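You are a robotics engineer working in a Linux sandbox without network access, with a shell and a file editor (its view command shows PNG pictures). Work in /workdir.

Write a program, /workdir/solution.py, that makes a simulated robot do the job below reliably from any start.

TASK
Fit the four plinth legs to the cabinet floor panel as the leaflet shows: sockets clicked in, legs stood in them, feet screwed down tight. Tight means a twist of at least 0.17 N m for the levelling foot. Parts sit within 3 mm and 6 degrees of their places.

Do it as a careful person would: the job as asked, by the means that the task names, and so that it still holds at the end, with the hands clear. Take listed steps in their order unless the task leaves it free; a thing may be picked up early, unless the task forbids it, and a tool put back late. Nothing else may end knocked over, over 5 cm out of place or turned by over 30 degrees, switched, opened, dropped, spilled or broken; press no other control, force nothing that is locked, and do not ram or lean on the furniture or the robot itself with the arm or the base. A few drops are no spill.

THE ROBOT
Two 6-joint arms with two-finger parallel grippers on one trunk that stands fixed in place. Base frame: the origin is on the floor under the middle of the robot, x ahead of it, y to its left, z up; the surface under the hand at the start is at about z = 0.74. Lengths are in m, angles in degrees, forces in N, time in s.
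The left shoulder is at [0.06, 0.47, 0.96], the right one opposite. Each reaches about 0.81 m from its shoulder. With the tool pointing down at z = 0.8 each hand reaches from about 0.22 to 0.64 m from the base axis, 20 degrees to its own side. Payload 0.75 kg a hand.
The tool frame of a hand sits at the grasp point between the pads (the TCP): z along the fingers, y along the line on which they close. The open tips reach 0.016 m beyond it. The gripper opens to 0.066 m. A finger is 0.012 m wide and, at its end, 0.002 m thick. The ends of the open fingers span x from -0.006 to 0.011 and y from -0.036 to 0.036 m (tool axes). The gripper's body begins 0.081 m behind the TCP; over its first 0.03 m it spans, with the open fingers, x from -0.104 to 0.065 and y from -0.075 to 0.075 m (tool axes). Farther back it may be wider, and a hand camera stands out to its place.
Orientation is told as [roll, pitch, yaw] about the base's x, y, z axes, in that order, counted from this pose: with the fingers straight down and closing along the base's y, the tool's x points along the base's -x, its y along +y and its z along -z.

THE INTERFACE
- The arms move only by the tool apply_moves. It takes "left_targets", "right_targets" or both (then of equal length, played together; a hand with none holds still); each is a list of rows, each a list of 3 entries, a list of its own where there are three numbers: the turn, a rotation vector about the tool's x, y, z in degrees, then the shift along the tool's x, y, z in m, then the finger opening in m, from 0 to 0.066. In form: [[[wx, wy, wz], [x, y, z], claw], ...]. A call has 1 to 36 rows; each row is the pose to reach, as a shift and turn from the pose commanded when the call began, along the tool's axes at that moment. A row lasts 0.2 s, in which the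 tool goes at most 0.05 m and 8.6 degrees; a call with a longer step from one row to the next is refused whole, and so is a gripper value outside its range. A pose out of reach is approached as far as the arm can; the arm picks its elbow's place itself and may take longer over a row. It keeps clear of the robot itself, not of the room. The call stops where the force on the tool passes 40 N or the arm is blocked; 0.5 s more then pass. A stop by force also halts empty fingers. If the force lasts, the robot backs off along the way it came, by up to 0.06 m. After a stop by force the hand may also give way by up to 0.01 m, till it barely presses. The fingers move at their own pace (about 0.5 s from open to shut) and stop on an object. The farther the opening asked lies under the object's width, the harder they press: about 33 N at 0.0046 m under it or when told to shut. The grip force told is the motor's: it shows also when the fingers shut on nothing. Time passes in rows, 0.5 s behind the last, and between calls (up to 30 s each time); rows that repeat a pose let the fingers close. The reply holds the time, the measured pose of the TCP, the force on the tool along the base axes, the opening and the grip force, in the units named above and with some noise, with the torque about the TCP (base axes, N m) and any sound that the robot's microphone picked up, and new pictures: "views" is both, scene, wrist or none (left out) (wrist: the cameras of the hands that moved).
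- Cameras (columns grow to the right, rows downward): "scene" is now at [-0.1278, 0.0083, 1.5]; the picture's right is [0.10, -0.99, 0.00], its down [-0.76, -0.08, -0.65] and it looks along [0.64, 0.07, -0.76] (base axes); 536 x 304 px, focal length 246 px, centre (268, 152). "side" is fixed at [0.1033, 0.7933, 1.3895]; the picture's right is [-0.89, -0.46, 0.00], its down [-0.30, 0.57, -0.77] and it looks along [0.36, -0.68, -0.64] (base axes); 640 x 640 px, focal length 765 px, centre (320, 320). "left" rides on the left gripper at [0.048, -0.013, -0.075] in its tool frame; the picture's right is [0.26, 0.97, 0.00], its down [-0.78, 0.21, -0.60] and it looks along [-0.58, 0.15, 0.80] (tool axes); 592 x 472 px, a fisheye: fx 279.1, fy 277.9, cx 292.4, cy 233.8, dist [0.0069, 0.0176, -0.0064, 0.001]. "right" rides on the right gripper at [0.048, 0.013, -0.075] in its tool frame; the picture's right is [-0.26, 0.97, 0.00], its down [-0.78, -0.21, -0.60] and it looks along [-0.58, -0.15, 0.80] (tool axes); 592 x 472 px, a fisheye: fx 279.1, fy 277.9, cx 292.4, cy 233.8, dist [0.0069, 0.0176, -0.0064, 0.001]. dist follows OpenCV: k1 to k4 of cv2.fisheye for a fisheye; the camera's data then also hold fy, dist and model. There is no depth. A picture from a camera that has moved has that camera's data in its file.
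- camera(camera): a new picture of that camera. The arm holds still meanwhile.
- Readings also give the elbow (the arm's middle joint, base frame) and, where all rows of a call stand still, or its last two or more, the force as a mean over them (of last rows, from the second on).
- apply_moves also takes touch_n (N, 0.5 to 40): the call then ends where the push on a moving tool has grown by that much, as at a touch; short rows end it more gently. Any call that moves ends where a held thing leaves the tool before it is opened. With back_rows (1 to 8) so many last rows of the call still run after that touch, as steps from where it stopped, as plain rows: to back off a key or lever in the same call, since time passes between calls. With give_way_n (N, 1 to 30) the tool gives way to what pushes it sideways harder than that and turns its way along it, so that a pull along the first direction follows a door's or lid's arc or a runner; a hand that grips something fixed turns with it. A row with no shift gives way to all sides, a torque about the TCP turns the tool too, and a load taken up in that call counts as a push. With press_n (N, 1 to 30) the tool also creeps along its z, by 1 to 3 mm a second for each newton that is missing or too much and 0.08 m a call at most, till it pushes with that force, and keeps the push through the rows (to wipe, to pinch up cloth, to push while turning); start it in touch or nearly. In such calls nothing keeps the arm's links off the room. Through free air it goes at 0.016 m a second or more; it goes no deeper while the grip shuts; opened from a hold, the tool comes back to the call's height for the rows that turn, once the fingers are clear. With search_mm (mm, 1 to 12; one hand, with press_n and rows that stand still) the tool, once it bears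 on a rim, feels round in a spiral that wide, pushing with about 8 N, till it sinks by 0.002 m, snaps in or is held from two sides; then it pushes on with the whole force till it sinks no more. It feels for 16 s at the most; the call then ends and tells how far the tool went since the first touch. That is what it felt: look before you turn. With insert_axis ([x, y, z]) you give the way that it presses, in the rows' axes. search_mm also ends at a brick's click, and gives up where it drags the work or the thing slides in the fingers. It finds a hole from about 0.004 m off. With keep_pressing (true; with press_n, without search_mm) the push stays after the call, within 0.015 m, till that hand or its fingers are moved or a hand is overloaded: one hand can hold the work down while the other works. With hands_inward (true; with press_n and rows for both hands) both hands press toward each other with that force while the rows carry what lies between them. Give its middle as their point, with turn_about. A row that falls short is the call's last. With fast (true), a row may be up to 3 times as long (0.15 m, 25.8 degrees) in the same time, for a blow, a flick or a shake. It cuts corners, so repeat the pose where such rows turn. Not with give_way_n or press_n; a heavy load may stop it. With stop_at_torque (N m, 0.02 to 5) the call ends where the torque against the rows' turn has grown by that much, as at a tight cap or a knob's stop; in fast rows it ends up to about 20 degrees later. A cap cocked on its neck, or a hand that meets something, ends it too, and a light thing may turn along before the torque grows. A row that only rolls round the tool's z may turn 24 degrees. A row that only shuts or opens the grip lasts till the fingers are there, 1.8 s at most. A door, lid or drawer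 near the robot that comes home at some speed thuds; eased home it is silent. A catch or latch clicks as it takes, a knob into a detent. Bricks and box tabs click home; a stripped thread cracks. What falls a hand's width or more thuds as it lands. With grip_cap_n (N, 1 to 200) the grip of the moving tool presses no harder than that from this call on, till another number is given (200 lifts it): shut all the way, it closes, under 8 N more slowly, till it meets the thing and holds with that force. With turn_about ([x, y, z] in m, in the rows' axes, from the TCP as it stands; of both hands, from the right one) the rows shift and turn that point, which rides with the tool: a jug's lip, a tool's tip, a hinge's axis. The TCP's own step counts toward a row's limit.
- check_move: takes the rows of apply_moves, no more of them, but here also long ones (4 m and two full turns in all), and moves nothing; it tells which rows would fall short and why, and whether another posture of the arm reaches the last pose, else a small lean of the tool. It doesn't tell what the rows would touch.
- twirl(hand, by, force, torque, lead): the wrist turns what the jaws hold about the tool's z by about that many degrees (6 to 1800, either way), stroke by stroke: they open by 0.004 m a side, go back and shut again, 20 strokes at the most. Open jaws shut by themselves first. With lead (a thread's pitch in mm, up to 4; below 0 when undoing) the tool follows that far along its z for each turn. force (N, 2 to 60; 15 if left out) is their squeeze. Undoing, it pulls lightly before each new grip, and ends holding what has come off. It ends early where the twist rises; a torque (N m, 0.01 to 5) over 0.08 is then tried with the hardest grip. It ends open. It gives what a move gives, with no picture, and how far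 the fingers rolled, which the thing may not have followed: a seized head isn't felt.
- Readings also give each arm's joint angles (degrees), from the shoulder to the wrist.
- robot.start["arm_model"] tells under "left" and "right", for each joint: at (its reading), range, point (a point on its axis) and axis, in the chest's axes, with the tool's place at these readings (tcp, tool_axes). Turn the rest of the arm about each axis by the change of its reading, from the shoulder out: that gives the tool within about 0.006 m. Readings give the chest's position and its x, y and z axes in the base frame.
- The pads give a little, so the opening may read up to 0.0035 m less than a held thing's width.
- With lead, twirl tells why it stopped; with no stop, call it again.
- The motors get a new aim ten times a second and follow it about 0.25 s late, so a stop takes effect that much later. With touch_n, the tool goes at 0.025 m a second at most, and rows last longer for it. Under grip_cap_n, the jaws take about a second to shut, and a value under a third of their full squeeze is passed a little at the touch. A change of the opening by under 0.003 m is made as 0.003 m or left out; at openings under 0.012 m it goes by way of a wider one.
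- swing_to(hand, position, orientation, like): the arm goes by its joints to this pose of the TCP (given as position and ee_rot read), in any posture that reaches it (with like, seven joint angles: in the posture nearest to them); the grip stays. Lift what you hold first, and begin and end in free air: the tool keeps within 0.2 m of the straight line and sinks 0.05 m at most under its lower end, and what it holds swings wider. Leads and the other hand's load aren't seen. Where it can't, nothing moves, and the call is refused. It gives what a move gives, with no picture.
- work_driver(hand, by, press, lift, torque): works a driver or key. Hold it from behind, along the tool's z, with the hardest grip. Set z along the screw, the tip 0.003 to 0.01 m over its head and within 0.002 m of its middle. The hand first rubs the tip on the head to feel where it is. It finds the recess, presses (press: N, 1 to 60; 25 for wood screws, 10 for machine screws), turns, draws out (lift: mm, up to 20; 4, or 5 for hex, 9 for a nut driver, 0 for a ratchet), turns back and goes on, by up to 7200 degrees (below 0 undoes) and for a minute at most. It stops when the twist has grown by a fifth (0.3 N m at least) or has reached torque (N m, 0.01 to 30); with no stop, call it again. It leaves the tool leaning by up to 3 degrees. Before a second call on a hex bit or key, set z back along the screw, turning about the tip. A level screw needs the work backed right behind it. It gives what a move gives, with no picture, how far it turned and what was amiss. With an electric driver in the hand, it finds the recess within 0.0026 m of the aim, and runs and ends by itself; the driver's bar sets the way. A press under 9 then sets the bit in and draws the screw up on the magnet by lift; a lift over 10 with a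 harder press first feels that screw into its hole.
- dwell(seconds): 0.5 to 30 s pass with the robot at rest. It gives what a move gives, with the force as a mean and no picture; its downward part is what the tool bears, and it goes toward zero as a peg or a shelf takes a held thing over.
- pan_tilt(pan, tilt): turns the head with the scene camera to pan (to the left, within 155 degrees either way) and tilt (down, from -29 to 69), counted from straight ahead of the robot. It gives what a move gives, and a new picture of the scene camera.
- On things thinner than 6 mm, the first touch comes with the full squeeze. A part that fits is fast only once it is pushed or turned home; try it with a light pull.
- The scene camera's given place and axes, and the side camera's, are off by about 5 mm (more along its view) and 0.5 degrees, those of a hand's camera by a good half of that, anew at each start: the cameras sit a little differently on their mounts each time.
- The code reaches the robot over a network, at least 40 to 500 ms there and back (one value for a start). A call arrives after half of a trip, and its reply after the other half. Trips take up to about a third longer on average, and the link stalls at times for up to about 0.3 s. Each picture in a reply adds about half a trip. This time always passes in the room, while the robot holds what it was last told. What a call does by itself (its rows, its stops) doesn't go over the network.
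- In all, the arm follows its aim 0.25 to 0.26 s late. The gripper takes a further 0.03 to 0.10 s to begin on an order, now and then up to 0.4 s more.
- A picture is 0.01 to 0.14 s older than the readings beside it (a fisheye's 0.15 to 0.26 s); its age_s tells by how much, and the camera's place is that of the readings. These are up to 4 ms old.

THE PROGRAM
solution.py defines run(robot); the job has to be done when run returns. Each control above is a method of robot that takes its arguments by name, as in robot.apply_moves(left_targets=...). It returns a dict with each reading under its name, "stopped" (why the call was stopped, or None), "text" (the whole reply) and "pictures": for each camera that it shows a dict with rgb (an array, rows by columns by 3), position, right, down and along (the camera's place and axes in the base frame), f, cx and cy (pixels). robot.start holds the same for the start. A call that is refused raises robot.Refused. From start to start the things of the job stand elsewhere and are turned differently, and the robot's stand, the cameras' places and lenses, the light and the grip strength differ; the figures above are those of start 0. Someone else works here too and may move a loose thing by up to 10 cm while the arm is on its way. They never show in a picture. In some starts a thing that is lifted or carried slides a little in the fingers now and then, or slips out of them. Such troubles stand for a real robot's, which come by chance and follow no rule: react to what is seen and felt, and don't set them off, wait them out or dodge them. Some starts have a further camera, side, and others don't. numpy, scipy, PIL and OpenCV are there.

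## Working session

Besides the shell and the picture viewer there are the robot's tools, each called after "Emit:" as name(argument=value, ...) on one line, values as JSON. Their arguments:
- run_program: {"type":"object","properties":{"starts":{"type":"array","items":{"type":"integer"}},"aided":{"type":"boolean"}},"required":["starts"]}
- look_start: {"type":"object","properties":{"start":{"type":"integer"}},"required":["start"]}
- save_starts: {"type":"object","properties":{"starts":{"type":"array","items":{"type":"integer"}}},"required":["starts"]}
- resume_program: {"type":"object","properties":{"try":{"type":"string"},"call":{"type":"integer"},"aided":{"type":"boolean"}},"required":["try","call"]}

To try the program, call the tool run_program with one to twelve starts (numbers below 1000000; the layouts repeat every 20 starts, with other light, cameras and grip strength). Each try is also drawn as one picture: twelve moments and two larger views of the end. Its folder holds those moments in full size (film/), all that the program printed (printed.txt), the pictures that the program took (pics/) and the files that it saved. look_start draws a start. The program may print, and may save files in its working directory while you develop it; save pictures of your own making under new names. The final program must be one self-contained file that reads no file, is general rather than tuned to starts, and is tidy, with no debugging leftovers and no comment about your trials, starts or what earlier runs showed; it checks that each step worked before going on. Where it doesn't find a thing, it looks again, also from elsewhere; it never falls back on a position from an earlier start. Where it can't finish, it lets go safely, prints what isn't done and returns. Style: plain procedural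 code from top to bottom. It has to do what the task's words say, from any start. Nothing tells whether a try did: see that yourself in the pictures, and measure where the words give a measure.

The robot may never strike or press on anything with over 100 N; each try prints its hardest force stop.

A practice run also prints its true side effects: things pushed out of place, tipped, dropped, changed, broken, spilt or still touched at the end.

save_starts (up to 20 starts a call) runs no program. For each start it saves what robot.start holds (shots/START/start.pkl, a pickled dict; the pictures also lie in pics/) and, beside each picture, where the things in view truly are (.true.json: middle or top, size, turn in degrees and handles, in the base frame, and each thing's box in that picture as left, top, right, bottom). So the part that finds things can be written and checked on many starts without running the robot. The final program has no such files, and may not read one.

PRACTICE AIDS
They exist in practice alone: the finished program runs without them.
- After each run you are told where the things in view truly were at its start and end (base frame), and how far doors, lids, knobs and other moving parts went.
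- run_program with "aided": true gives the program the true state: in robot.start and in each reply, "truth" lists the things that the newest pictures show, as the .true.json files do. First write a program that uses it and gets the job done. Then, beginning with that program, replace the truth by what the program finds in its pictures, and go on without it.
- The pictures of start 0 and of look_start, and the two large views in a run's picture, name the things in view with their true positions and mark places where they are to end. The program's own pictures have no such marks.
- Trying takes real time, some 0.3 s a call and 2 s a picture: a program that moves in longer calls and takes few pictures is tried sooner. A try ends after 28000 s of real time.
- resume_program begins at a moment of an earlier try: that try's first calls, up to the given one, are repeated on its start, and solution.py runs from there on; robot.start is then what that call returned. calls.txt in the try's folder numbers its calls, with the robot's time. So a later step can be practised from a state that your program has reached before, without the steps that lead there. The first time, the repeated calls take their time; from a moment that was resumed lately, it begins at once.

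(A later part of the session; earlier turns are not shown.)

Emit:
run_program(starts=[300,301,302,303,304,305,306,307,308,309], aided=false)

```text
start 300: the program ran to its end; ended at 1767 s after 876 calls; force stops 0; side effects: none; picture: runs/061_start300/film.png
truly, at the start (base frame, m): cabinet floor panel middle [0.529, 0.057, 0.749], turned -81.0 degrees; plinth leg middle [0.558, 0.435, 0.796], turned -107.0 degrees; plinth leg middle [0.542, -0.249, 0.796], turned -77.0 degrees; plinth leg middle [0.534, 0.357, 0.796], turned -107.0 degrees; plinth leg middle [0.56, -0.329, 0.796], turned -77.0 degrees; leg socket middle [0.396, 0.485, 0.776], turned -107.0 degrees; levelling foot middle [0.477, 0.46, 0.764], turned -107.0 degrees; leg socket middle [0.376, -0.287, 0.776], turned -77.0 degrees; levelling foot middle [0.459, -0.268, 0.764], turned -77.0 degrees; leg socket middle [0.371, 0.407, 0.776], turned -107.0 degrees; levelling foot middle [0.452, 0.382, 0.764], turned -107.0 degrees; leg socket middle [0.394, -0.367, 0.776], turned -77.0 degrees; levelling foot middle [0.477, -0.348, 0.764], turned -77.0 degrees; parts rack middle [0.465, 0.421, 0.754], turned -107.0 degrees
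truly, at the end (base frame, m): cabinet floor panel middle [0.528, 0.028, 0.749], turned -103.0 degrees; plinth leg middle [0.482, 0.197, 0.816], turned -103.0 degrees; plinth leg middle [0.573, -0.141, 0.816], turned -43.0 degrees; plinth leg middle [0.642, 0.161, 0.816], turned -103.0 degrees; plinth leg middle [0.413, -0.104, 0.816], turned -43.0 degrees; leg socket middle [0.642, 0.161, 0.767], turned -103.0 degrees; levelling foot middle [0.482, 0.197, 0.865], turned -103.0 degrees; leg socket middle [0.413, -0.105, 0.767], turned -103.0 degrees; levelling foot middle [0.573, -0.141, 0.865], turned -72.0 degrees; leg socket middle [0.483, 0.198, 0.767], turned -103.0 degrees; levelling foot middle [0.642, 0.161, 0.865], turned -104.0 degrees; leg socket middle [0.573, -0.141, 0.767], turned -103.0 degrees; levelling foot middle [0.413, -0.104, 0.865], turned -72.0 degrees; parts rack middle [0.457, 0.423, 0.754], turned -107.0 degrees; parts rack middle [0.464, -0.31, 0.754], turned -76.0 degrees
Done: four sockets are clicked in, four legs stand in them and four feet are tight.

start 301: the program ran to its end; ended at 1681 s after 859 calls; force stops 0; side effects: none; picture: runs/061_start301/film.png
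truly, at the start (base frame, m): cabinet floor panel middle [0.505, 0.046, 0.749], turned -81.0 degrees; plinth leg middle [0.596, 0.421, 0.796], turned -113.0 degrees; plinth leg middle [0.667, -0.264, 0.796], turned -78.0 degrees; plinth leg middle [0.564, 0.345, 0.796], turned -113.0 degrees; plinth leg middle [0.684, -0.344, 0.796], turned -78.0 degrees; leg socket middle [0.44, 0.488, 0.776], turned -113.0 degrees; levelling foot middle [0.518, 0.454, 0.764], turned -113.0 degrees; leg socket middle [0.5, -0.3, 0.776], turned -78.0 degrees; levelling foot middle [0.583, -0.282, 0.764], turned -78.0 degrees; leg socket middle [0.408, 0.413, 0.776], turned -113.0 degrees; levelling foot middle [0.486, 0.379, 0.764], turned -113.0 degrees; leg socket middle [0.518, -0.38, 0.776], turned -78.0 degrees; levelling foot middle [0.601, -0.362, 0.764], turned -78.0 degrees; parts rack middle [0.502, 0.417, 0.754], turned -113.0 degrees; parts rack middle [0.592, -0.322, 0.754], turned -78.0 degrees
truly, at the end (base frame, m): cabinet floor panel middle [0.505, 0.039, 0.749], turned -104.0 degrees; plinth leg middle [0.463, 0.209, 0.816], turned -104.0 degrees; plinth leg middle [0.546, -0.132, 0.816], turned -105.0 degrees; plinth leg middle [0.622, 0.169, 0.816], turned -104.0 degrees; plinth leg middle [0.387, -0.091, 0.816], turned -104.0 degrees; leg socket middle [0.623, 0.168, 0.767], turned -104.0 degrees; levelling foot middle [0.463, 0.209, 0.865], turned -104.0 degrees; leg socket middle [0.387, -0.091, 0.767], turned -104.0 degrees; levelling foot middle [0.546, -0.132, 0.865], turned -74.0 degrees; leg socket middle [0.464, 0.209, 0.767], turned -105.0 degrees; levelling foot middle [0.622, 0.169, 0.865], turned -103.0 degrees; leg socket middle [0.546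, -0.132, 0.767], turned -105.0 degrees; levelling foot middle [0.387, -0.091, 0.865], turned -75.0 degrees; parts rack middle [0.493, 0.419, 0.754], turned -113.0 degrees
Done: four sockets are clicked in, four legs stand in them and four feet are tight.

start 302: the program ran to its end; ended at 1800 s after 892 calls; force stops 0; side effects: none; picture: runs/061_start302/film.png
truly, at the start (base frame, m): cabinet floor panel middle [0.506, 0.053, 0.749], turned -92.0 degrees; plinth leg middle [0.631, 0.46, 0.796], turned -82.0 degrees; plinth leg middle [0.564, -0.33, 0.796], turned -115.0 degrees; plinth leg middle [0.643, 0.379, 0.796], turned -82.0 degrees; plinth leg middle [0.53, -0.404, 0.796], turned -115.0 degrees; leg socket middle [0.463, 0.436, 0.776], turned -82.0 degrees; levelling foot middle [0.547, 0.448, 0.764], turned -82.0 degrees; leg socket middle [0.41, -0.259, 0.776], turned -115.0 degrees; levelling foot middle [0.487, -0.294, 0.764], turned -115.0 degrees; leg socket middle [0.475, 0.354, 0.776], turned -82.0 degrees; levelling foot middle [0.559, 0.367, 0.764], turned -82.0 degrees; leg socket middle [0.375, -0.333, 0.776], turned -115.0 degrees; levelling foot middle [0.453, -0.369, 0.764], turned -115.0 degrees; parts rack middle [0.553, 0.407, 0.754], turned -82.0 degrees; parts rack middle [0.47, -0.332, 0.754], turned -115.0 degrees
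truly, at the end (base frame, m): cabinet floor panel middle [0.508, 0.042, 0.749], turned -105.0 degrees; plinth leg middle [0.47, 0.212, 0.816], turned -106.0 degrees; plinth leg middle [0.545, -0.13, 0.816], turned -106.0 degrees; plinth leg middle [0.628, 0.169, 0.816], turned -105.0 degrees; plinth leg middle [0.387, -0.086, 0.816], turned -105.0 degrees; leg socket middle [0.628, 0.169, 0.767], turned -105.0 degrees; levelling foot middle [0.47, 0.212, 0.865], turned -75.0 degrees; leg socket middle [0.387, -0.086, 0.767], turned -105.0 degrees; levelling foot middle [0.545, -0.13, 0.865], turned -105.0 degrees; leg socket middle [0.47, 0.213, 0.767], turned -106.0 degrees; levelling foot middle [0.628, 0.169, 0.865], turned -75.0 degrees; leg socket middle [0.546, -0.13, 0.767], turned -106.0 degrees; levelling foot middle [0.387, -0.086, 0.865], turned -106.0 degrees; parts rack middle [0.457, -0.337, 0.754], turned -114.0 degrees; parts rack middle [0.544, 0.409, 0.754], turned -82.0 degrees
Done: four sockets are clicked in, four legs stand in them and four feet are tight.

start 303: the program ran to its end; ended at 1554 s after 873 calls; force stops 0; side effects: none; picture: runs/061_start303/film.png
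truly, at the start (base frame, m): cabinet floor panel middle [0.463, 0.045, 0.749], turned -94.0 degrees; plinth leg middle [0.553, 0.471, 0.796], turned -78.0 degrees; plinth leg middle [0.59, -0.283, 0.796], turned -83.0 degrees; plinth leg middle [0.57, 0.39, 0.796], turned -78.0 degrees; plinth leg middle [0.6, -0.364, 0.796], turned -83.0 degrees; leg socket middle [0.386, 0.435, 0.776], turned -78.0 degrees; levelling foot middle [0.47, 0.453, 0.764], turned -78.0 degrees; leg socket middle [0.421, -0.303, 0.776], turned -83.0 degrees; levelling foot middle [0.505, -0.293, 0.764], turned -83.0 degrees; leg socket middle [0.403, 0.355, 0.776], turned -78.0 degrees; levelling foot middle [0.486, 0.373, 0.764], turned -78.0 degrees; leg socket middle [0.431, -0.384, 0.776], turned -83.0 degrees; levelling foot middle [0.515, -0.374, 0.764], turned -83.0 degrees; parts rack middle [0.478, 0.413, 0.754], turned -78.0 degrees; parts rack middle [0.51, -0.333, 0.754], turned -83.0 degrees
truly, at the end (base frame, m): cabinet floor panel middle [0.458, 0.036, 0.749], turned -107.0 degrees; plinth leg middle [0.424, 0.208, 0.816], turned -46.0 degrees; plinth leg middle [0.492, -0.136, 0.816], turned -107.0 degrees; plinth leg middle [0.581, 0.161, 0.816], turned -47.0 degrees; plinth leg middle [0.335, -0.089, 0.816], turned -106.0 degrees; leg socket middle [0.581, 0.161, 0.767], turned -107.0 degrees; levelling foot middle [0.424, 0.208, 0.865], turned -78.0 degrees; leg socket middle [0.336, -0.089, 0.767], turned -106.0 degrees; levelling foot middle [0.492, -0.136, 0.865], turned -76.0 degrees; leg socket middle [0.424, 0.208, 0.767], turned -106.0 degrees; levelling foot middle [0.581, 0.161, 0.865], turned -76.0 degrees; leg socket middle [0.493, -0.136, 0.767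], turned -107.0 degrees; levelling foot middle [0.335, -0.089, 0.865], turned -76.0 degrees; parts rack middle [0.47, 0.415, 0.754], turned -78.0 degrees; parts rack middle [0.506, -0.335, 0.754], turned -83.0 degrees
Done: four sockets are clicked in, four legs stand in them and four feet are tight.

start 304: the program ran to its end; ended at 1654 s after 871 calls; force stops 0; side effects: none; picture: runs/061_start304/film.png
truly, at the start (base frame, m): cabinet floor panel middle [0.481, 0.043, 0.749], turned -95.0 degrees; plinth leg middle [0.649, 0.417, 0.796], turned -90.0 degrees; plinth leg middle [0.564, -0.28, 0.796], turned -92.0 degrees; plinth leg middle [0.649, 0.335, 0.796], turned -90.0 degrees; plinth leg middle [0.562, -0.362, 0.796], turned -92.0 degrees; leg socket middle [0.479, 0.418, 0.776], turned -90.0 degrees; levelling foot middle [0.564, 0.417, 0.764], turned -90.0 degrees; leg socket middle [0.394, -0.275, 0.776], turned -92.0 degrees; levelling foot middle [0.479, -0.277, 0.764], turned -92.0 degrees; leg socket middle [0.479, 0.336, 0.776], turned -90.0 degrees; levelling foot middle [0.564, 0.335, 0.764], turned -90.0 degrees; leg socket middle [0.392, -0.357, 0.776], turned -92.0 degrees; levelling foot middle [0.477, -0.359, 0.764], turned -92.0 degrees; parts rack middle [0.564, 0.376, 0.754], turned -90.0 degrees
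truly, at the end (base frame, m): cabinet floor panel middle [0.485, 0.05, 0.749], turned -103.0 degrees; plinth leg middle [0.439, 0.219, 0.816], turned -103.0 degrees; plinth leg middle [0.53, -0.119, 0.816], turned -103.0 degrees; plinth leg middle [0.599, 0.183, 0.816], turned -103.0 degrees; plinth leg middle [0.371, -0.082, 0.816], turned -103.0 degrees; leg socket middle [0.599, 0.183, 0.767], turned -103.0 degrees; levelling foot middle [0.439, 0.219, 0.865], turned -103.0 degrees; leg socket middle [0.371, -0.083, 0.767], turned -103.0 degrees; levelling foot middle [0.53, -0.119, 0.865], turned -103.0 degrees; leg socket middle [0.44, 0.219, 0.767], turned -103.0 degrees; levelling foot middle [0.599, 0.183, 0.865], turned -104.0 degrees; leg socket middle [0.531, -0.119, 0.767], turned -103.0 degrees; levelling foot middle [0.371, -0.082, 0.865], turned -103.0 degrees; parts rack middle [0.474, -0.32, 0.754], turned -92.0 degrees; parts rack middle [0.555, 0.377, 0.754], turned -90.0 degrees
Done: four sockets are clicked in, four legs stand in them and four feet are tight.

start 305: the program ran to its end; ended at 1620 s after 879 calls; force stops 0; side effects: none; picture: runs/061_start305/film.png
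truly, at the start (base frame, m): cabinet floor panel middle [0.5, 0.036, 0.749], turned -96.0 degrees; plinth leg middle [0.538, 0.437, 0.796], turned -113.0 degrees; plinth leg middle [0.519, -0.289, 0.796], turned -94.0 degrees; plinth leg middle [0.506, 0.362, 0.796], turned -113.0 degrees; plinth leg middle [0.513, -0.371, 0.796], turned -94.0 degrees; leg socket middle [0.381, 0.504, 0.776], turned -113.0 degrees; levelling foot middle [0.46, 0.471, 0.764], turned -113.0 degrees; leg socket middle [0.349, -0.278, 0.776], turned -94.0 degrees; levelling foot middle [0.434, -0.283, 0.764], turned -94.0 degrees; leg socket middle [0.349, 0.429, 0.776], turned -113.0 degrees; levelling foot middle [0.428, 0.395, 0.764], turned -113.0 degrees; leg socket middle [0.344, -0.359, 0.776], turned -94.0 degrees; levelling foot middle [0.428, -0.365, 0.764], turned -94.0 degrees; parts rack middle [0.444, 0.433, 0.754], turned -113.0 degrees
truly, at the end (base frame, m): cabinet floor panel middle [0.499, 0.038, 0.749], turned -103.0 degrees; plinth leg middle [0.454, 0.207, 0.816], turned -103.0 degrees; plinth leg middle [0.544, -0.132, 0.816], turned -103.0 degrees; plinth leg middle [0.614, 0.17, 0.816], turned -103.0 degrees; plinth leg middle [0.384, -0.094, 0.816], turned -103.0 degrees; leg socket middle [0.614, 0.17, 0.767], turned -103.0 degrees; levelling foot middle [0.454, 0.207, 0.865], turned -103.0 degrees; leg socket middle [0.384, -0.094, 0.767], turned -103.0 degrees; levelling foot middle [0.544, -0.132, 0.865], turned -103.0 degrees; leg socket middle [0.455, 0.207, 0.767], turned -103.0 degrees; levelling foot middle [0.614, 0.17, 0.865], turned -103.0 degrees; leg socket middle [0.544, -0.132, 0.767], turned -103.0 degrees; levelling foot middle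 [0.384, -0.094, 0.865], turned -103.0 degrees; parts rack middle [0.436, 0.435, 0.754], turned -113.0 degrees; parts rack middle [0.423, -0.328, 0.754], turned -93.0 degrees
Done: four sockets are clicked in, four legs stand in them and four feet are tight.

start 306: the program ran to its end; ended at 1786 s after 854 calls; force stops 0; side effects: none; picture: runs/061_start306/film.png
truly, at the start (base frame, m): cabinet floor panel middle [0.468, 0.055, 0.749], turned -101.0 degrees; plinth leg middle [0.656, 0.478, 0.796], turned -83.0 degrees; plinth leg middle [0.499, -0.283, 0.796], turned -88.0 degrees; plinth leg middle [0.666, 0.396, 0.796], turned -83.0 degrees; plinth leg middle [0.501, -0.365, 0.796], turned -88.0 degrees; leg socket middle [0.487, 0.457, 0.776], turned -83.0 degrees; levelling foot middle [0.572, 0.468, 0.764], turned -83.0 degrees; leg socket middle [0.329, -0.289, 0.776], turned -88.0 degrees; levelling foot middle [0.414, -0.286, 0.764], turned -88.0 degrees; leg socket middle [0.497, 0.376, 0.776], turned -83.0 degrees; levelling foot middle [0.582, 0.386, 0.764], turned -83.0 degrees; leg socket middle [0.331, -0.371, 0.776], turned -88.0 degrees; levelling foot middle [0.416, -0.368, 0.764], turned -88.0 degrees; parts rack middle [0.577, 0.427, 0.754], turned -83.0 degrees; parts rack middle [0.415, -0.327, 0.754], turned -88.0 degrees
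truly, at the end (base frame, m): cabinet floor panel middle [0.472, 0.051, 0.749], turned -104.0 degrees; plinth leg middle [0.429, 0.22, 0.816], turned -103.0 degrees; plinth leg middle [0.514, -0.119, 0.816], turned -104.0 degrees; plinth leg middle [0.588, 0.182, 0.816], turned -104.0 degrees; plinth leg middle [0.355, -0.08, 0.816], turned -104.0 degrees; leg socket middle [0.589, 0.182, 0.767], turned -104.0 degrees; levelling foot middle [0.429, 0.22, 0.865], turned -73.0 degrees; leg socket middle [0.356, -0.08, 0.767], turned -104.0 degrees; levelling foot middle [0.514, -0.119, 0.865], turned -76.0 degrees; leg socket middle [0.429, 0.221, 0.767], turned -104.0 degrees; levelling foot middle [0.588, 0.182, 0.865], turned -74.0 degrees; leg socket middle [0.515, -0.119, 0.767], turned -104.0 degrees; levelling foot middle [0.355, -0.08, 0.865], turned -74.0 degrees; parts rack middle [0.408, -0.329, 0.754], turned -87.0 degrees; parts rack middle [0.57, 0.427, 0.754], turned -83.0 degrees
Done: four sockets are clicked in, four legs stand in them and four feet are tight.

start 307: the program ran to its end; ended at 1726 s after 868 calls; force stops 0; side effects: none; picture: runs/061_start307/film.png
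truly, at the start (base frame, m): cabinet floor panel middle [0.53, 0.029, 0.749], turned -92.0 degrees; plinth leg middle [0.67, 0.441, 0.796], turned -104.0 degrees; plinth leg middle [0.568, -0.282, 0.796], turned -92.0 degrees; plinth leg middle [0.65, 0.361, 0.796], turned -104.0 degrees; plinth leg middle [0.565, -0.364, 0.796], turned -92.0 degrees; leg socket middle [0.504, 0.481, 0.776], turned -104.0 degrees; levelling foot middle [0.587, 0.461, 0.764], turned -104.0 degrees; leg socket middle [0.398, -0.276, 0.776], turned -92.0 degrees; levelling foot middle [0.483, -0.279, 0.764], turned -92.0 degrees; leg socket middle [0.485, 0.401, 0.776], turned -104.0 degrees; levelling foot middle [0.567, 0.381, 0.764], turned -104.0 degrees; leg socket middle [0.395, -0.358, 0.776], turned -92.0 degrees; levelling foot middle [0.48, -0.361, 0.764], turned -92.0 degrees; parts rack middle [0.577, 0.421, 0.754], turned -104.0 degrees
truly, at the end (base frame, m): cabinet floor panel middle [0.524, 0.014, 0.749], turned -106.0 degrees; plinth leg middle [0.487, 0.186, 0.816], turned -106.0 degrees; plinth leg middle [0.56, -0.157, 0.816], turned -107.0 degrees; plinth leg middle [0.645, 0.141, 0.816], turned -106.0 degrees; plinth leg middle [0.403, -0.112, 0.816], turned -106.0 degrees; leg socket middle [0.645, 0.141, 0.767], turned -106.0 degrees; levelling foot middle [0.487, 0.186, 0.865], turned -105.0 degrees; leg socket middle [0.403, -0.112, 0.767], turned -106.0 degrees; levelling foot middle [0.56, -0.157, 0.865], turned -106.0 degrees; leg socket middle [0.487, 0.186, 0.767], turned -106.0 degrees; levelling foot middle [0.645, 0.141, 0.865], turned -106.0 degrees; leg socket middle [0.561, -0.157, 0.767], turned -107.0 degrees; levelling foot middle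 [0.403, -0.112, 0.865], turned -104.0 degrees; parts rack middle [0.47, -0.325, 0.754], turned -91.0 degrees; parts rack middle [0.568, 0.423, 0.754], turned -104.0 degrees
Done: four sockets are clicked in, four legs stand in them and four feet are tight.

start 308: the program ran to its end; ended at 1516 s after 815 calls; force stops 0; side effects: none; picture: runs/061_start308/film.png
truly, at the start (base frame, m): cabinet floor panel middle [0.48, 0.042, 0.749], turned -98.0 degrees; plinth leg middle [0.557, 0.419, 0.796], turned -109.0 degrees; plinth leg middle [0.64, -0.289, 0.796], turned -91.0 degrees; plinth leg middle [0.53, 0.342, 0.796], turned -109.0 degrees; plinth leg middle [0.638, -0.371, 0.796], turned -91.0 degrees; leg socket middle [0.397, 0.475, 0.776], turned -109.0 degrees; levelling foot middle [0.477, 0.447, 0.764], turned -109.0 degrees; leg socket middle [0.47, -0.285, 0.776], turned -91.0 degrees; levelling foot middle [0.555, -0.287, 0.764], turned -91.0 degrees; leg socket middle [0.37, 0.398, 0.776], turned -109.0 degrees; levelling foot middle [0.45, 0.37, 0.764], turned -109.0 degrees; leg socket middle [0.468, -0.367, 0.776], turned -91.0 degrees; levelling foot middle [0.553, -0.369, 0.764], turned -91.0 degrees; parts rack middle [0.463, 0.408, 0.754], turned -109.0 degrees
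truly, at the end (base frame, m): cabinet floor panel middle [0.48, 0.034, 0.749], turned -104.0 degrees; plinth leg middle [0.436, 0.204, 0.816], turned -104.0 degrees; plinth leg middle [0.523, -0.135, 0.816], turned -104.0 degrees; plinth leg middle [0.595, 0.166, 0.816], turned -103.0 degrees; plinth leg middle [0.364, -0.097, 0.816], turned -103.0 degrees; leg socket middle [0.596, 0.166, 0.767], turned -103.0 degrees; levelling foot middle [0.436, 0.204, 0.865], turned -103.0 degrees; leg socket middle [0.364, -0.097, 0.767], turned -103.0 degrees; levelling foot middle [0.523, -0.135, 0.865], turned -104.0 degrees; leg socket middle [0.436, 0.204, 0.767], turned -104.0 degrees; levelling foot middle [0.595, 0.166, 0.865], turned -104.0 degrees; leg socket middle [0.523, -0.136, 0.767], turned -104.0 degrees; levelling foot middle [0.364, -0.097, 0.865], turned -75.0 degrees; parts rack middle [0.456, 0.411, 0.754], turned -109.0 degrees; parts rack middle [0.546, -0.33, 0.754], turned -91.0 degrees
Done: four sockets are clicked in, four legs stand in them and four feet are tight.

start 309: the program ran to its end; ended at 1580 s after 867 calls; force stops 0; side effects: none; picture: runs/061_start309/film.png
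truly, at the start (base frame, m): cabinet floor panel middle [0.472, 0.041, 0.749], turned -89.0 degrees; plinth leg middle [0.609, 0.445, 0.796], turned -85.0 degrees; plinth leg middle [0.5, -0.29, 0.796], turned -94.0 degrees; plinth leg middle [0.617, 0.363, 0.796], turned -85.0 degrees; plinth leg middle [0.494, -0.372, 0.796], turned -94.0 degrees; leg socket middle [0.44, 0.43, 0.776], turned -85.0 degrees; levelling foot middle [0.525, 0.437, 0.764], turned -85.0 degrees; leg socket middle [0.33, -0.278, 0.776], turned -94.0 degrees; levelling foot middle [0.415, -0.284, 0.764], turned -94.0 degrees; leg socket middle [0.448, 0.348, 0.776], turned -85.0 degrees; levelling foot middle [0.532, 0.356, 0.764], turned -85.0 degrees; leg socket middle [0.325, -0.36, 0.776], turned -94.0 degrees; levelling foot middle [0.409, -0.366, 0.764], turned -94.0 degrees; parts rack middle [0.412, -0.325, 0.754], turned -94.0 degrees; parts rack middle [0.529, 0.396, 0.754], turned -85.0 degrees; leaflet middle [0.774, 0.037, 0.873], turned -93.0 degrees
truly, at the end (base frame, m): cabinet floor panel middle [0.475, 0.059, 0.749], turned -104.0 degrees; plinth leg middle [0.431, 0.228, 0.816], turned -103.0 degrees; plinth leg middle [0.518, -0.111, 0.816], turned -104.0 degrees; plinth leg middle [0.59, 0.19, 0.816], turned -103.0 degrees; plinth leg middle [0.359, -0.072, 0.816], turned -104.0 degrees; leg socket middle [0.591, 0.19, 0.767], turned -103.0 degrees; levelling foot middle [0.431, 0.228, 0.865], turned -73.0 degrees; leg socket middle [0.359, -0.073, 0.767], turned -104.0 degrees; levelling foot middle [0.518, -0.111, 0.865], turned -103.0 degrees; leg socket middle [0.431, 0.229, 0.767], turned -103.0 degrees; levelling foot middle [0.59, 0.19, 0.865],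 turned -72.0 degrees; leg socket middle [0.518, -0.111, 0.767], turned -104.0 degrees; levelling foot middle [0.359, -0.072, 0.865], turned -103.0 degrees; parts rack middle [0.407, -0.328, 0.754], turned -94.0 degrees; parts rack middle [0.522, 0.397, 0.754], turned -85.0 degrees
Done: four sockets are clicked in, four legs stand in them and four feet are tight.
```

View /workdir/runs/061_start300/film.png

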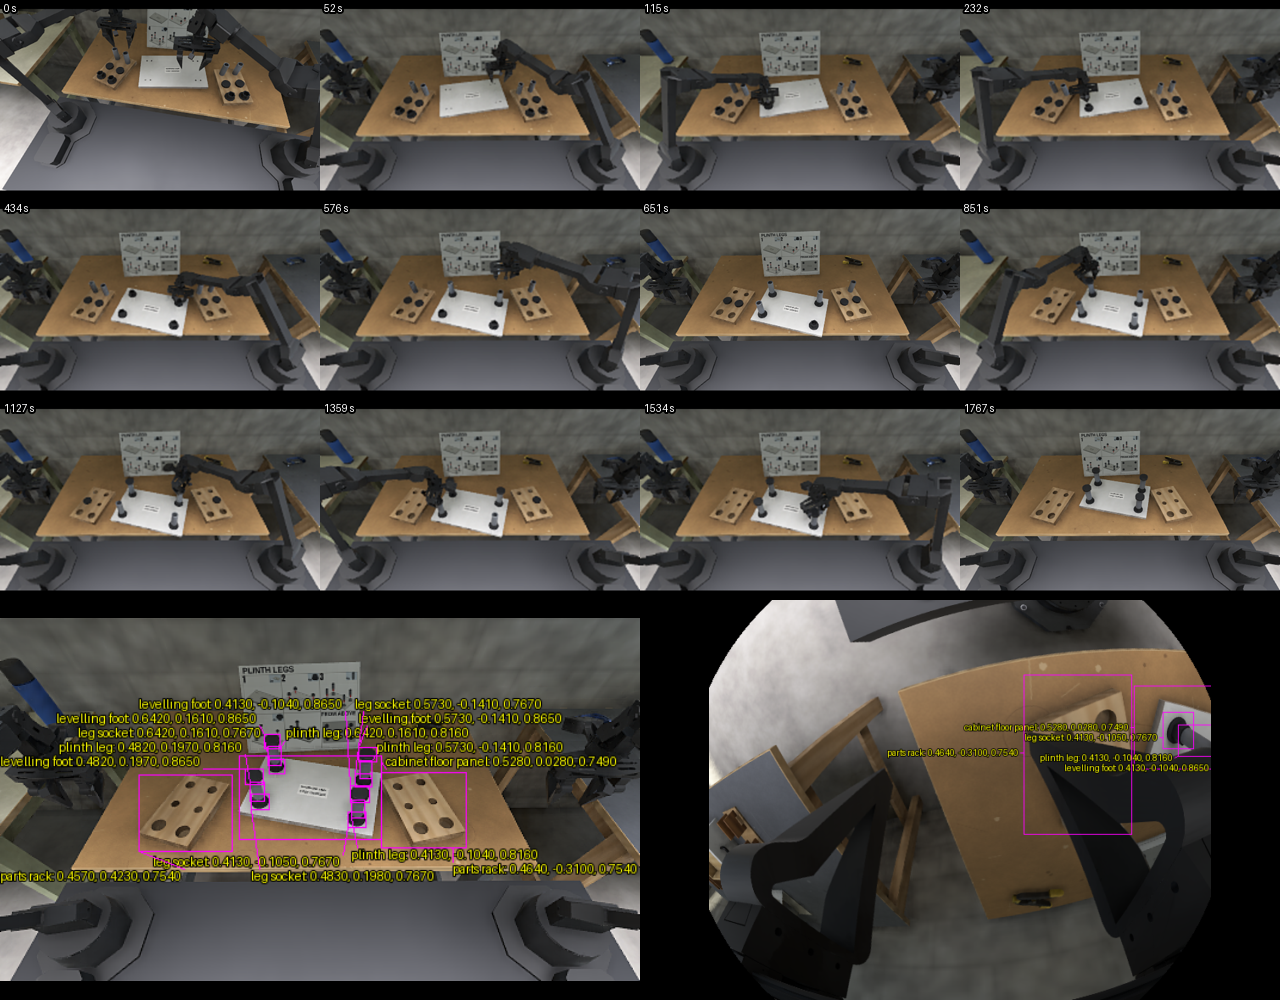

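```bash
cd /workdir && md5sum solution.py && for d in runs/061_start*; do echo -n "$(basename $d) check_move=$(grep -c check_move $d/calls.txt) twirls=$(grep -c twirl $d/calls.txt); "; done
```

```text
5ae00ac3af1da9d92e05544c45c682b2  solution.py
061_start300 check_move=0 twirls=37; 061_start301 check_move=0 twirls=36; 061_start302 check_move=0 twirls=36; 061_start303 check_move=0 twirls=36; 061_start304 check_move=0 twirls=36; 061_start305 check_move=0 twirls=36; 061_start306 check_move=0 twirls=36; 061_start307 check_move=0 twirls=36; 061_start308 check_move=0 twirls=36; 061_start309 check_move=0 twirls=36; 
```

Emit:
run_program(starts=[310,311,312,313,314,315,316,317,318,319], aided=false)

```text
start 310: the program ran to its end; ended at 1624 s after 855 calls; force stops 0; side effects: none; picture: runs/062_start310/film.png
truly, at the start (base frame, m): cabinet floor panel middle [0.467, 0.057, 0.749], turned -92.0 degrees; plinth leg middle [0.635, 0.458, 0.796], turned -80.0 degrees; plinth leg middle [0.499, -0.267, 0.796], turned -87.0 degrees; plinth leg middle [0.649, 0.377, 0.796], turned -80.0 degrees; plinth leg middle [0.503, -0.349, 0.796], turned -87.0 degrees; leg socket middle [0.468, 0.428, 0.776], turned -80.0 degrees; levelling foot middle [0.552, 0.443, 0.764], turned -80.0 degrees; leg socket middle [0.329, -0.277, 0.776], turned -87.0 degrees; levelling foot middle [0.414, -0.272, 0.764], turned -87.0 degrees; leg socket middle [0.482, 0.348, 0.776], turned -80.0 degrees; levelling foot middle [0.566, 0.362, 0.764], turned -80.0 degrees; leg socket middle [0.334, -0.359, 0.776], turned -87.0 degrees; levelling foot middle [0.418, -0.354, 0.764], turned -87.0 degrees; parts rack middle [0.559, 0.403, 0.754], turned -80.0 degrees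; parts rack middle [0.416, -0.313, 0.754], turned -87.0 degrees
truly, at the end (base frame, m): cabinet floor panel middle [0.466, 0.052, 0.749], turned -105.0 degrees; plinth leg middle [0.425, 0.223, 0.816], turned -104.0 degrees; plinth leg middle [0.506, -0.118, 0.816], turned -105.0 degrees; plinth leg middle [0.583, 0.182, 0.816], turned -104.0 degrees; plinth leg middle [0.347, -0.077, 0.816], turned -105.0 degrees; leg socket middle [0.584, 0.182, 0.767], turned -104.0 degrees; levelling foot middle [0.425, 0.223, 0.865], turned -74.0 degrees; leg socket middle [0.347, -0.077, 0.767], turned -105.0 degrees; levelling foot middle [0.506, -0.118, 0.865], turned -75.0 degrees; leg socket middle [0.425, 0.223, 0.767], turned -104.0 degrees; levelling foot middle [0.583, 0.182, 0.865], turned -75.0 degrees; leg socket middle [0.506, -0.118, 0.767], turned -105.0 degrees; levelling foot middle [0.347, -0.077, 0.865], turned -75.0 degrees; parts rack middle [0.408, -0.315, 0.754], turned -87.0 degrees; parts rack middle [0.548, 0.404, 0.754], turned -80.0 degrees
Done: four sockets are clicked in, four legs stand in them and four feet are tight.

start 311: the program ran to its end; ended at 1666 s after 919 calls; force stops 0; side effects: none; picture: runs/062_start311/film.png
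truly, at the start (base frame, m): cabinet floor panel middle [0.526, 0.059, 0.749], turned -95.0 degrees; plinth leg middle [0.544, 0.439, 0.796], turned -86.0 degrees; plinth leg middle [0.608, -0.267, 0.796], turned -90.0 degrees; plinth leg middle [0.549, 0.357, 0.796], turned -86.0 degrees; plinth leg middle [0.609, -0.349, 0.796], turned -90.0 degrees; leg socket middle [0.374, 0.428, 0.776], turned -86.0 degrees; levelling foot middle [0.459, 0.433, 0.764], turned -86.0 degrees; leg socket middle [0.438, -0.268, 0.776], turned -90.0 degrees; levelling foot middle [0.523, -0.268, 0.764], turned -90.0 degrees; leg socket middle [0.379, 0.346, 0.776], turned -86.0 degrees; levelling foot middle [0.464, 0.352, 0.764], turned -86.0 degrees; leg socket middle [0.439, -0.35, 0.776], turned -90.0 degrees; levelling foot middle [0.524, -0.35, 0.764], turned -90.0 degrees; parts rack middle [0.461, 0.393, 0.754], turned -86.0 degrees; parts rack middle [0.524, -0.309, 0.754], turned -90.0 degrees
truly, at the end (base frame, m): cabinet floor panel middle [0.519, 0.025, 0.749], turned -101.0 degrees; plinth leg middle [0.468, 0.193, 0.816], turned -101.0 degrees; plinth leg middle [0.57, -0.142, 0.816], turned -101.0 degrees; plinth leg middle [0.629, 0.162, 0.816], turned -101.0 degrees; plinth leg middle [0.409, -0.11, 0.816], turned -101.0 degrees; leg socket middle [0.63, 0.162, 0.767], turned -101.0 degrees; levelling foot middle [0.468, 0.193, 0.865], turned -70.0 degrees; leg socket middle [0.409, -0.111, 0.767], turned -101.0 degrees; levelling foot middle [0.57, -0.142, 0.865], turned -101.0 degrees; leg socket middle [0.469, 0.193, 0.767], turned -101.0 degrees; levelling foot middle [0.629, 0.162, 0.865], turned -72.0 degrees; leg socket middle [0.57, -0.142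, 0.767], turned -101.0 degrees; levelling foot middle [0.409, -0.11, 0.865], turned -71.0 degrees; parts rack middle [0.46, 0.393, 0.754], turned -86.0 degrees; parts rack middle [0.518, -0.311, 0.754], turned -89.0 degrees
Done: four sockets are clicked in, four legs stand in them and four feet are tight.

start 312: the program ran to its end; ended at 1772 s after 872 calls; force stops 0; side effects: none; picture: runs/062_start312/film.png
truly, at the start (base frame, m): cabinet floor panel middle [0.471, 0.016, 0.749], turned -85.0 degrees; plinth leg middle [0.577, 0.413, 0.796], turned -80.0 degrees; plinth leg middle [0.551, -0.274, 0.796], turned -65.0 degrees; plinth leg middle [0.591, 0.333, 0.796], turned -80.0 degrees; plinth leg middle [0.586, -0.348, 0.796], turned -65.0 degrees; leg socket middle [0.409, 0.383, 0.776], turned -80.0 degrees; levelling foot middle [0.493, 0.398, 0.764], turned -80.0 degrees; leg socket middle [0.397, -0.345, 0.776], turned -65.0 degrees; levelling foot middle [0.474, -0.309, 0.764], turned -65.0 degrees; leg socket middle [0.424, 0.302, 0.776], turned -80.0 degrees; levelling foot middle [0.508, 0.318, 0.764], turned -80.0 degrees; leg socket middle [0.431, -0.419, 0.776], turned -65.0 degrees; levelling foot middle [0.508, -0.384, 0.764], turned -65.0 degrees; parts rack middle [0.5, 0.358, 0.754], turned -80.0 degrees
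truly, at the end (base frame, m): cabinet floor panel middle [0.473, -0.004, 0.749], turned -77.0 degrees; plinth leg middle [0.359, 0.129, 0.816], turned -77.0 degrees; plinth leg middle [0.588, -0.136, 0.816], turned -77.0 degrees; plinth leg middle [0.518, 0.166, 0.816], turned -77.0 degrees; plinth leg middle [0.428, -0.173, 0.816], turned -77.0 degrees; leg socket middle [0.519, 0.166, 0.767], turned -77.0 degrees; levelling foot middle [0.359, 0.129, 0.865], turned -77.0 degrees; leg socket middle [0.428, -0.173, 0.767], turned -77.0 degrees; levelling foot middle [0.588, -0.136, 0.865], turned -77.0 degrees; leg socket middle [0.359, 0.129, 0.767], turned -77.0 degrees; levelling foot middle [0.518, 0.166, 0.865], turned -77.0 degrees; leg socket middle [0.588, -0.136, 0.767], turned -77.0 degrees; levelling foot middle [0.428, -0.173, 0.865], turned -77.0 degrees; parts rack middle [0.491, 0.359, 0.754], turned -80.0 degrees; parts rack middle [0.481, -0.35, 0.754], turned -66.0 degrees
Done: four sockets are clicked in, four legs stand in them and four feet are tight.

start 313: the program ran to its end; ended at 1610 s after 882 calls; force stops 0; side effects: none; picture: runs/062_start313/film.png
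truly, at the start (base frame, m): cabinet floor panel middle [0.542, 0.037, 0.749], turned -93.0 degrees; plinth leg middle [0.562, 0.406, 0.796], turned -105.0 degrees; plinth leg middle [0.589, -0.25, 0.796], turned -78.0 degrees; plinth leg middle [0.541, 0.327, 0.796], turned -105.0 degrees; plinth leg middle [0.606, -0.33, 0.796], turned -78.0 degrees; leg socket middle [0.398, 0.45, 0.776], turned -105.0 degrees; levelling foot middle [0.48, 0.428, 0.764], turned -105.0 degrees; leg socket middle [0.423, -0.286, 0.776], turned -78.0 degrees; levelling foot middle [0.506, -0.268, 0.764], turned -78.0 degrees; leg socket middle [0.377, 0.371, 0.776], turned -105.0 degrees; levelling foot middle [0.459, 0.349, 0.764], turned -105.0 degrees; leg socket middle [0.44, -0.366, 0.776], turned -78.0 degrees; levelling foot middle [0.523, -0.348, 0.764], turned -78.0 degrees; parts rack middle [0.47, 0.389, 0.754], turned -105.0 degrees
truly, at the end (base frame, m): cabinet floor panel middle [0.544, 0.035, 0.749], turned -103.0 degrees; plinth leg middle [0.5, 0.205, 0.816], turned -103.0 degrees; plinth leg middle [0.588, -0.134, 0.816], turned -103.0 degrees; plinth leg middle [0.66, 0.167, 0.816], turned -103.0 degrees; plinth leg middle [0.429, -0.096, 0.816], turned -103.0 degrees; leg socket middle [0.66, 0.167, 0.767], turned -103.0 degrees; levelling foot middle [0.5, 0.205, 0.865], turned -102.0 degrees; leg socket middle [0.429, -0.096, 0.767], turned -103.0 degrees; levelling foot middle [0.588, -0.134, 0.865], turned -73.0 degrees; leg socket middle [0.501, 0.205, 0.767], turned -103.0 degrees; levelling foot middle [0.66, 0.167, 0.865], turned -103.0 degrees; leg socket middle [0.588, -0.134, 0.767], turned -103.0 degrees; levelling foot middle [0.429,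 -0.096, 0.865], turned -74.0 degrees; parts rack middle [0.464, 0.389, 0.754], turned -105.0 degrees; parts rack middle [0.507, -0.31, 0.754], turned -78.0 degrees
Done: four sockets are clicked in, four legs stand in them and four feet are tight.

start 314: the program ran to its end; ended at 1732 s after 886 calls; force stops 0; side effects: none; picture: runs/062_start314/film.png
truly, at the start (base frame, m): cabinet floor panel middle [0.507, 0.058, 0.749], turned -82.0 degrees; plinth leg middle [0.556, 0.46, 0.796], turned -91.0 degrees; plinth leg middle [0.563, -0.256, 0.796], turned -95.0 degrees; plinth leg middle [0.555, 0.378, 0.796], turned -91.0 degrees; plinth leg middle [0.556, -0.337, 0.796], turned -95.0 degrees; leg socket middle [0.386, 0.462, 0.776], turned -91.0 degrees; levelling foot middle [0.471, 0.461, 0.764], turned -91.0 degrees; leg socket middle [0.394, -0.24, 0.776], turned -95.0 degrees; levelling foot middle [0.479, -0.248, 0.764], turned -95.0 degrees; leg socket middle [0.385, 0.38, 0.776], turned -91.0 degrees; levelling foot middle [0.47, 0.379, 0.764], turned -91.0 degrees; leg socket middle [0.386, -0.321, 0.776], turned -95.0 degrees; levelling foot middle [0.471, -0.329, 0.764], turned -95.0 degrees; parts rack middle [0.471, 0.42, 0.754], turned -91.0 degrees; parts rack middle [0.475, -0.288, 0.754], turned -95.0 degrees
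truly, at the end (base frame, m): cabinet floor panel middle [0.503, 0.043, 0.749], turned -105.0 degrees; plinth leg middle [0.464, 0.214, 0.816], turned -105.0 degrees; plinth leg middle [0.54, -0.128, 0.816], turned -106.0 degrees; plinth leg middle [0.622, 0.171, 0.816], turned -105.0 degrees; plinth leg middle [0.383, -0.085, 0.816], turned -106.0 degrees; leg socket middle [0.623, 0.171, 0.767], turned -105.0 degrees; levelling foot middle [0.464, 0.214, 0.865], turned -106.0 degrees; leg socket middle [0.383, -0.085, 0.767], turned -105.0 degrees; levelling foot middle [0.54, -0.128, 0.865], turned -104.0 degrees; leg socket middle [0.464, 0.214, 0.767], turned -105.0 degrees; levelling foot middle [0.622, 0.171, 0.865], turned -104.0 degrees; leg socket middle [0.541, -0.128, 0.767], turned -106.0 degrees; levelling foot middle [0.383, -0.085, 0.865], turned -106.0 degrees; parts rack middle [0.462, 0.421, 0.754], turned -91.0 degrees; parts rack middle [0.466, -0.295, 0.754], turned -94.0 degrees
Done: four sockets are clicked in, four legs stand in them and four feet are tight.

start 315: the program ran to its end; ended at 1828 s after 867 calls; force stops 0; side effects: none; picture: runs/062_start315/film.png
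truly, at the start (base frame, m): cabinet floor panel middle [0.501, 0.049, 0.749], turned -82.0 degrees; plinth leg middle [0.584, 0.453, 0.796], turned -92.0 degrees; plinth leg middle [0.567, -0.305, 0.796], turned -97.0 degrees; plinth leg middle [0.582, 0.371, 0.796], turned -92.0 degrees; plinth leg middle [0.557, -0.386, 0.796], turned -97.0 degrees; leg socket middle [0.415, 0.457, 0.776], turned -92.0 degrees; levelling foot middle [0.499, 0.455, 0.764], turned -92.0 degrees; leg socket middle [0.398, -0.284, 0.776], turned -97.0 degrees; levelling foot middle [0.482, -0.295, 0.764], turned -97.0 degrees; leg socket middle [0.412, 0.375, 0.776], turned -92.0 degrees; levelling foot middle [0.497, 0.373, 0.764], turned -92.0 degrees; leg socket middle [0.388, -0.366, 0.776], turned -97.0 degrees; levelling foot middle [0.472, -0.376, 0.764], turned -97.0 degrees; parts rack middle [0.498, 0.414, 0.754], turned -92.0 degrees; parts rack middle [0.477, -0.335, 0.754], turned -97.0 degrees
truly, at the end (base frame, m): cabinet floor panel middle [0.497, 0.042, 0.749], turned -104.0 degrees; plinth leg middle [0.456, 0.212, 0.816], turned -104.0 degrees; plinth leg middle [0.537, -0.128, 0.816], turned -105.0 degrees; plinth leg middle [0.614, 0.172, 0.816], turned -104.0 degrees; plinth leg middle [0.379, -0.087, 0.816], turned -104.0 degrees; leg socket middle [0.615, 0.172, 0.767], turned -104.0 degrees; levelling foot middle [0.456, 0.212, 0.865], turned -104.0 degrees; leg socket middle [0.379, -0.088, 0.767], turned -104.0 degrees; levelling foot middle [0.537, -0.128, 0.865], turned -104.0 degrees; leg socket middle [0.456, 0.213, 0.767], turned -104.0 degrees; levelling foot middle [0.614, 0.172, 0.865], turned -104.0 degrees; leg socket middle [0.538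, -0.129, 0.767], turned -105.0 degrees; levelling foot middle [0.379, -0.087, 0.865], turned -105.0 degrees; parts rack middle [0.493, 0.415, 0.754], turned -92.0 degrees; parts rack middle [0.471, -0.339, 0.754], turned -96.0 degrees
Done: four sockets are clicked in, four legs stand in them and four feet are tight.

start 316: the program ran to its end; ended at 1834 s after 898 calls; force stops 0; side effects: none; picture: runs/062_start316/film.png
truly, at the start (base frame, m): cabinet floor panel middle [0.534, 0.072, 0.749], turned -88.0 degrees; plinth leg middle [0.532, 0.461, 0.796], turned -83.0 degrees; plinth leg middle [0.588, -0.246, 0.796], turned -68.0 degrees; plinth leg middle [0.542, 0.379, 0.796], turned -83.0 degrees; plinth leg middle [0.62, -0.322, 0.796], turned -68.0 degrees; leg socket middle [0.364, 0.441, 0.776], turned -83.0 degrees; levelling foot middle [0.448, 0.451, 0.764], turned -83.0 degrees; leg socket middle [0.431, -0.311, 0.776], turned -68.0 degrees; levelling foot middle [0.51, -0.279, 0.764], turned -68.0 degrees; leg socket middle [0.373, 0.36, 0.776], turned -83.0 degrees; levelling foot middle [0.457, 0.37, 0.764], turned -83.0 degrees; leg socket middle [0.462, -0.387, 0.776], turned -68.0 degrees; levelling foot middle [0.541, -0.355, 0.764], turned -68.0 degrees; parts rack middle [0.453, 0.41, 0.754], turned -83.0 degrees; parts rack middle [0.525, -0.317, 0.754], turned -68.0 degrees
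truly, at the end (base frame, m): cabinet floor panel middle [0.531, 0.042, 0.749], turned -100.0 degrees; plinth leg middle [0.476, 0.209, 0.816], turned -100.0 degrees; plinth leg middle [0.586, -0.124, 0.816], turned -100.0 degrees; plinth leg middle [0.638, 0.182, 0.816], turned -99.0 degrees; plinth leg middle [0.425, -0.096, 0.816], turned -40.0 degrees; leg socket middle [0.638, 0.182, 0.767], turned -99.0 degrees; levelling foot middle [0.476, 0.209, 0.865], turned -68.0 degrees; leg socket middle [0.425, -0.097, 0.767], turned -100.0 degrees; levelling foot middle [0.586, -0.124, 0.865], turned -70.0 degrees; leg socket middle [0.476, 0.209, 0.767], turned -100.0 degrees; levelling foot middle [0.638, 0.182, 0.865], turned -70.0 degrees; leg socket middle [0.587, -0.124, 0.767], turned -100.0 degrees; levelling foot middle [0.425, -0.096, 0.865], turned -69.0 degrees; parts rack middle [0.447, 0.411, 0.754], turned -83.0 degrees; parts rack middle [0.518, -0.319, 0.754], turned -68.0 degrees
Done: four sockets are clicked in, four legs stand in them and four feet are tight.

start 317: the program ran to its end; ended at 1577 s after 871 calls; force stops 0; side effects: none; picture: runs/062_start317/film.png
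truly, at the start (base frame, m): cabinet floor panel middle [0.532, 0.059, 0.749], turned -93.0 degrees; plinth leg middle [0.589, 0.442, 0.796], turned -86.0 degrees; plinth leg middle [0.589, -0.239, 0.796], turned -83.0 degrees; plinth leg middle [0.594, 0.36, 0.796], turned -86.0 degrees; plinth leg middle [0.598, -0.32, 0.796], turned -83.0 degrees; leg socket middle [0.419, 0.431, 0.776], turned -86.0 degrees; levelling foot middle [0.504, 0.436, 0.764], turned -86.0 degrees; leg socket middle [0.42, -0.258, 0.776], turned -83.0 degrees; levelling foot middle [0.504, -0.249, 0.764], turned -83.0 degrees; leg socket middle [0.425, 0.349, 0.776], turned -86.0 degrees; levelling foot middle [0.509, 0.355, 0.764], turned -86.0 degrees; leg socket middle [0.429, -0.34, 0.776], turned -83.0 degrees; levelling foot middle [0.514, -0.33, 0.764], turned -83.0 degrees; parts rack middle [0.507, 0.395, 0.754], turned -86.0 degrees; leaflet middle [0.801, 0.155, 0.873], turned -93.0 degrees
truly, at the end (base frame, m): cabinet floor panel middle [0.527, 0.041, 0.749], turned -102.0 degrees; plinth leg middle [0.478, 0.21, 0.816], turned -102.0 degrees; plinth leg middle [0.575, -0.127, 0.816], turned -102.0 degrees; plinth leg middle [0.639, 0.176, 0.816], turned -102.0 degrees; plinth leg middle [0.415, -0.093, 0.816], turned -102.0 degrees; leg socket middle [0.639, 0.176, 0.767], turned -102.0 degrees; levelling foot middle [0.478, 0.21, 0.865], turned -71.0 degrees; leg socket middle [0.415, -0.094, 0.767], turned -102.0 degrees; levelling foot middle [0.575, -0.127, 0.865], turned -72.0 degrees; leg socket middle [0.479, 0.21, 0.767], turned -102.0 degrees; levelling foot middle [0.639, 0.176, 0.865], turned -71.0 degrees; leg socket middle [0.576, -0.127, 0.767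], turned -102.0 degrees; levelling foot middle [0.415, -0.093, 0.865], turned -74.0 degrees; parts rack middle [0.498, 0.397, 0.754], turned -87.0 degrees; parts rack middle [0.502, -0.291, 0.754], turned -84.0 degrees
Done: four sockets are clicked in, four legs stand in them and four feet are tight.

start 318: the program ran to its end; ended at 1657 s after 891 calls; force stops 0; side effects: none; picture: runs/062_start318/film.png
truly, at the start (base frame, m): cabinet floor panel middle [0.479, 0.067, 0.749], turned -89.0 degrees; plinth leg middle [0.529, 0.435, 0.796], turned -107.0 degrees; plinth leg middle [0.565, -0.285, 0.796], turned -102.0 degrees; plinth leg middle [0.504, 0.356, 0.796], turned -107.0 degrees; plinth leg middle [0.548, -0.365, 0.796], turned -102.0 degrees; leg socket middle [0.366, 0.485, 0.776], turned -107.0 degrees; levelling foot middle [0.448, 0.46, 0.764], turned -107.0 degrees; leg socket middle [0.399, -0.249, 0.776], turned -102.0 degrees; levelling foot middle [0.482, -0.267, 0.764], turned -102.0 degrees; leg socket middle [0.342, 0.407, 0.776], turned -107.0 degrees; levelling foot middle [0.423, 0.382, 0.764], turned -107.0 degrees; leg socket middle [0.382, -0.329, 0.776], turned -102.0 degrees; levelling foot middle [0.465, -0.347, 0.764], turned -102.0 degrees; parts rack middle [0.435, 0.421, 0.754], turned -107.0 degrees; parts rack middle [0.474, -0.307, 0.754], turned -102.0 degrees
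truly, at the end (base frame, m): cabinet floor panel middle [0.471, 0.035, 0.749], turned -104.0 degrees; plinth leg middle [0.43, 0.205, 0.816], turned -104.0 degrees; plinth leg middle [0.512, -0.135, 0.816], turned -104.0 degrees; plinth leg middle [0.588, 0.165, 0.816], turned -104.0 degrees; plinth leg middle [0.353, -0.094, 0.816], turned -104.0 degrees; leg socket middle [0.589, 0.165, 0.767], turned -104.0 degrees; levelling foot middle [0.43, 0.205, 0.865], turned -105.0 degrees; leg socket middle [0.353, -0.095, 0.767], turned -104.0 degrees; levelling foot middle [0.512, -0.135, 0.865], turned -105.0 degrees; leg socket middle [0.43, 0.206, 0.767], turned -104.0 degrees; levelling foot middle [0.588, 0.165, 0.865], turned -104.0 degrees; leg socket middle [0.512, -0.135, 0.767], turned -104.0 degrees; levelling foot middle [0.353, -0.094, 0.865], turned -105.0 degrees; parts rack middle [0.429, 0.423, 0.754], turned -107.0 degrees; parts rack middle [0.465, -0.311, 0.754], turned -102.0 degrees
Done: four sockets are clicked in, four legs stand in them and four feet are tight.

start 319: the program ran to its end; ended at 1614 s after 890 calls; force stops 0; side effects: none; picture: runs/062_start319/film.png
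truly, at the start (base frame, m): cabinet floor panel middle [0.478, 0.042, 0.749], turned -92.0 degrees; plinth leg middle [0.52, 0.45, 0.796], turned -103.0 degrees; plinth leg middle [0.653, -0.305, 0.796], turned -103.0 degrees; plinth leg middle [0.503, 0.37, 0.796], turned -103.0 degrees; plinth leg middle [0.634, -0.385, 0.796], turned -103.0 degrees; leg socket middle [0.355, 0.487, 0.776], turned -103.0 degrees; levelling foot middle [0.437, 0.468, 0.764], turned -103.0 degrees; leg socket middle [0.488, -0.266, 0.776], turned -103.0 degrees; levelling foot middle [0.57, -0.285, 0.764], turned -103.0 degrees; leg socket middle [0.337, 0.407, 0.776], turned -103.0 degrees; levelling foot middle [0.42, 0.388, 0.764], turned -103.0 degrees; leg socket middle [0.469, -0.346, 0.776], turned -103.0 degrees; levelling foot middle [0.552, -0.365, 0.764], turned -103.0 degrees; parts rack middle [0.429, 0.428, 0.754], turned -103.0 degrees
truly, at the end (base frame, m): cabinet floor panel middle [0.477, 0.044, 0.749], turned -105.0 degrees; plinth leg middle [0.437, 0.214, 0.816], turned -104.0 degrees; plinth leg middle [0.517, -0.126, 0.816], turned -105.0 degrees; plinth leg middle [0.595, 0.174, 0.816], turned -105.0 degrees; plinth leg middle [0.359, -0.085, 0.816], turned -104.0 degrees; leg socket middle [0.596, 0.173, 0.767], turned -105.0 degrees; levelling foot middle [0.437, 0.214, 0.865], turned -106.0 degrees; leg socket middle [0.359, -0.085, 0.767], turned -104.0 degrees; levelling foot middle [0.517, -0.126, 0.865], turned -104.0 degrees; leg socket middle [0.437, 0.215, 0.767], turned -104.0 degrees; levelling foot middle [0.595, 0.174, 0.865], turned -105.0 degrees; leg socket middle [0.517, -0.127, 0.767], turned -105.0 degrees; levelling foot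 middle [0.359, -0.085, 0.865], turned -105.0 degrees; parts rack middle [0.417, 0.432, 0.754], turned -103.0 degrees; parts rack middle [0.554, -0.328, 0.754], turned -102.0 degrees
Done: four sockets are clicked in, four legs stand in them and four feet are tight.
```

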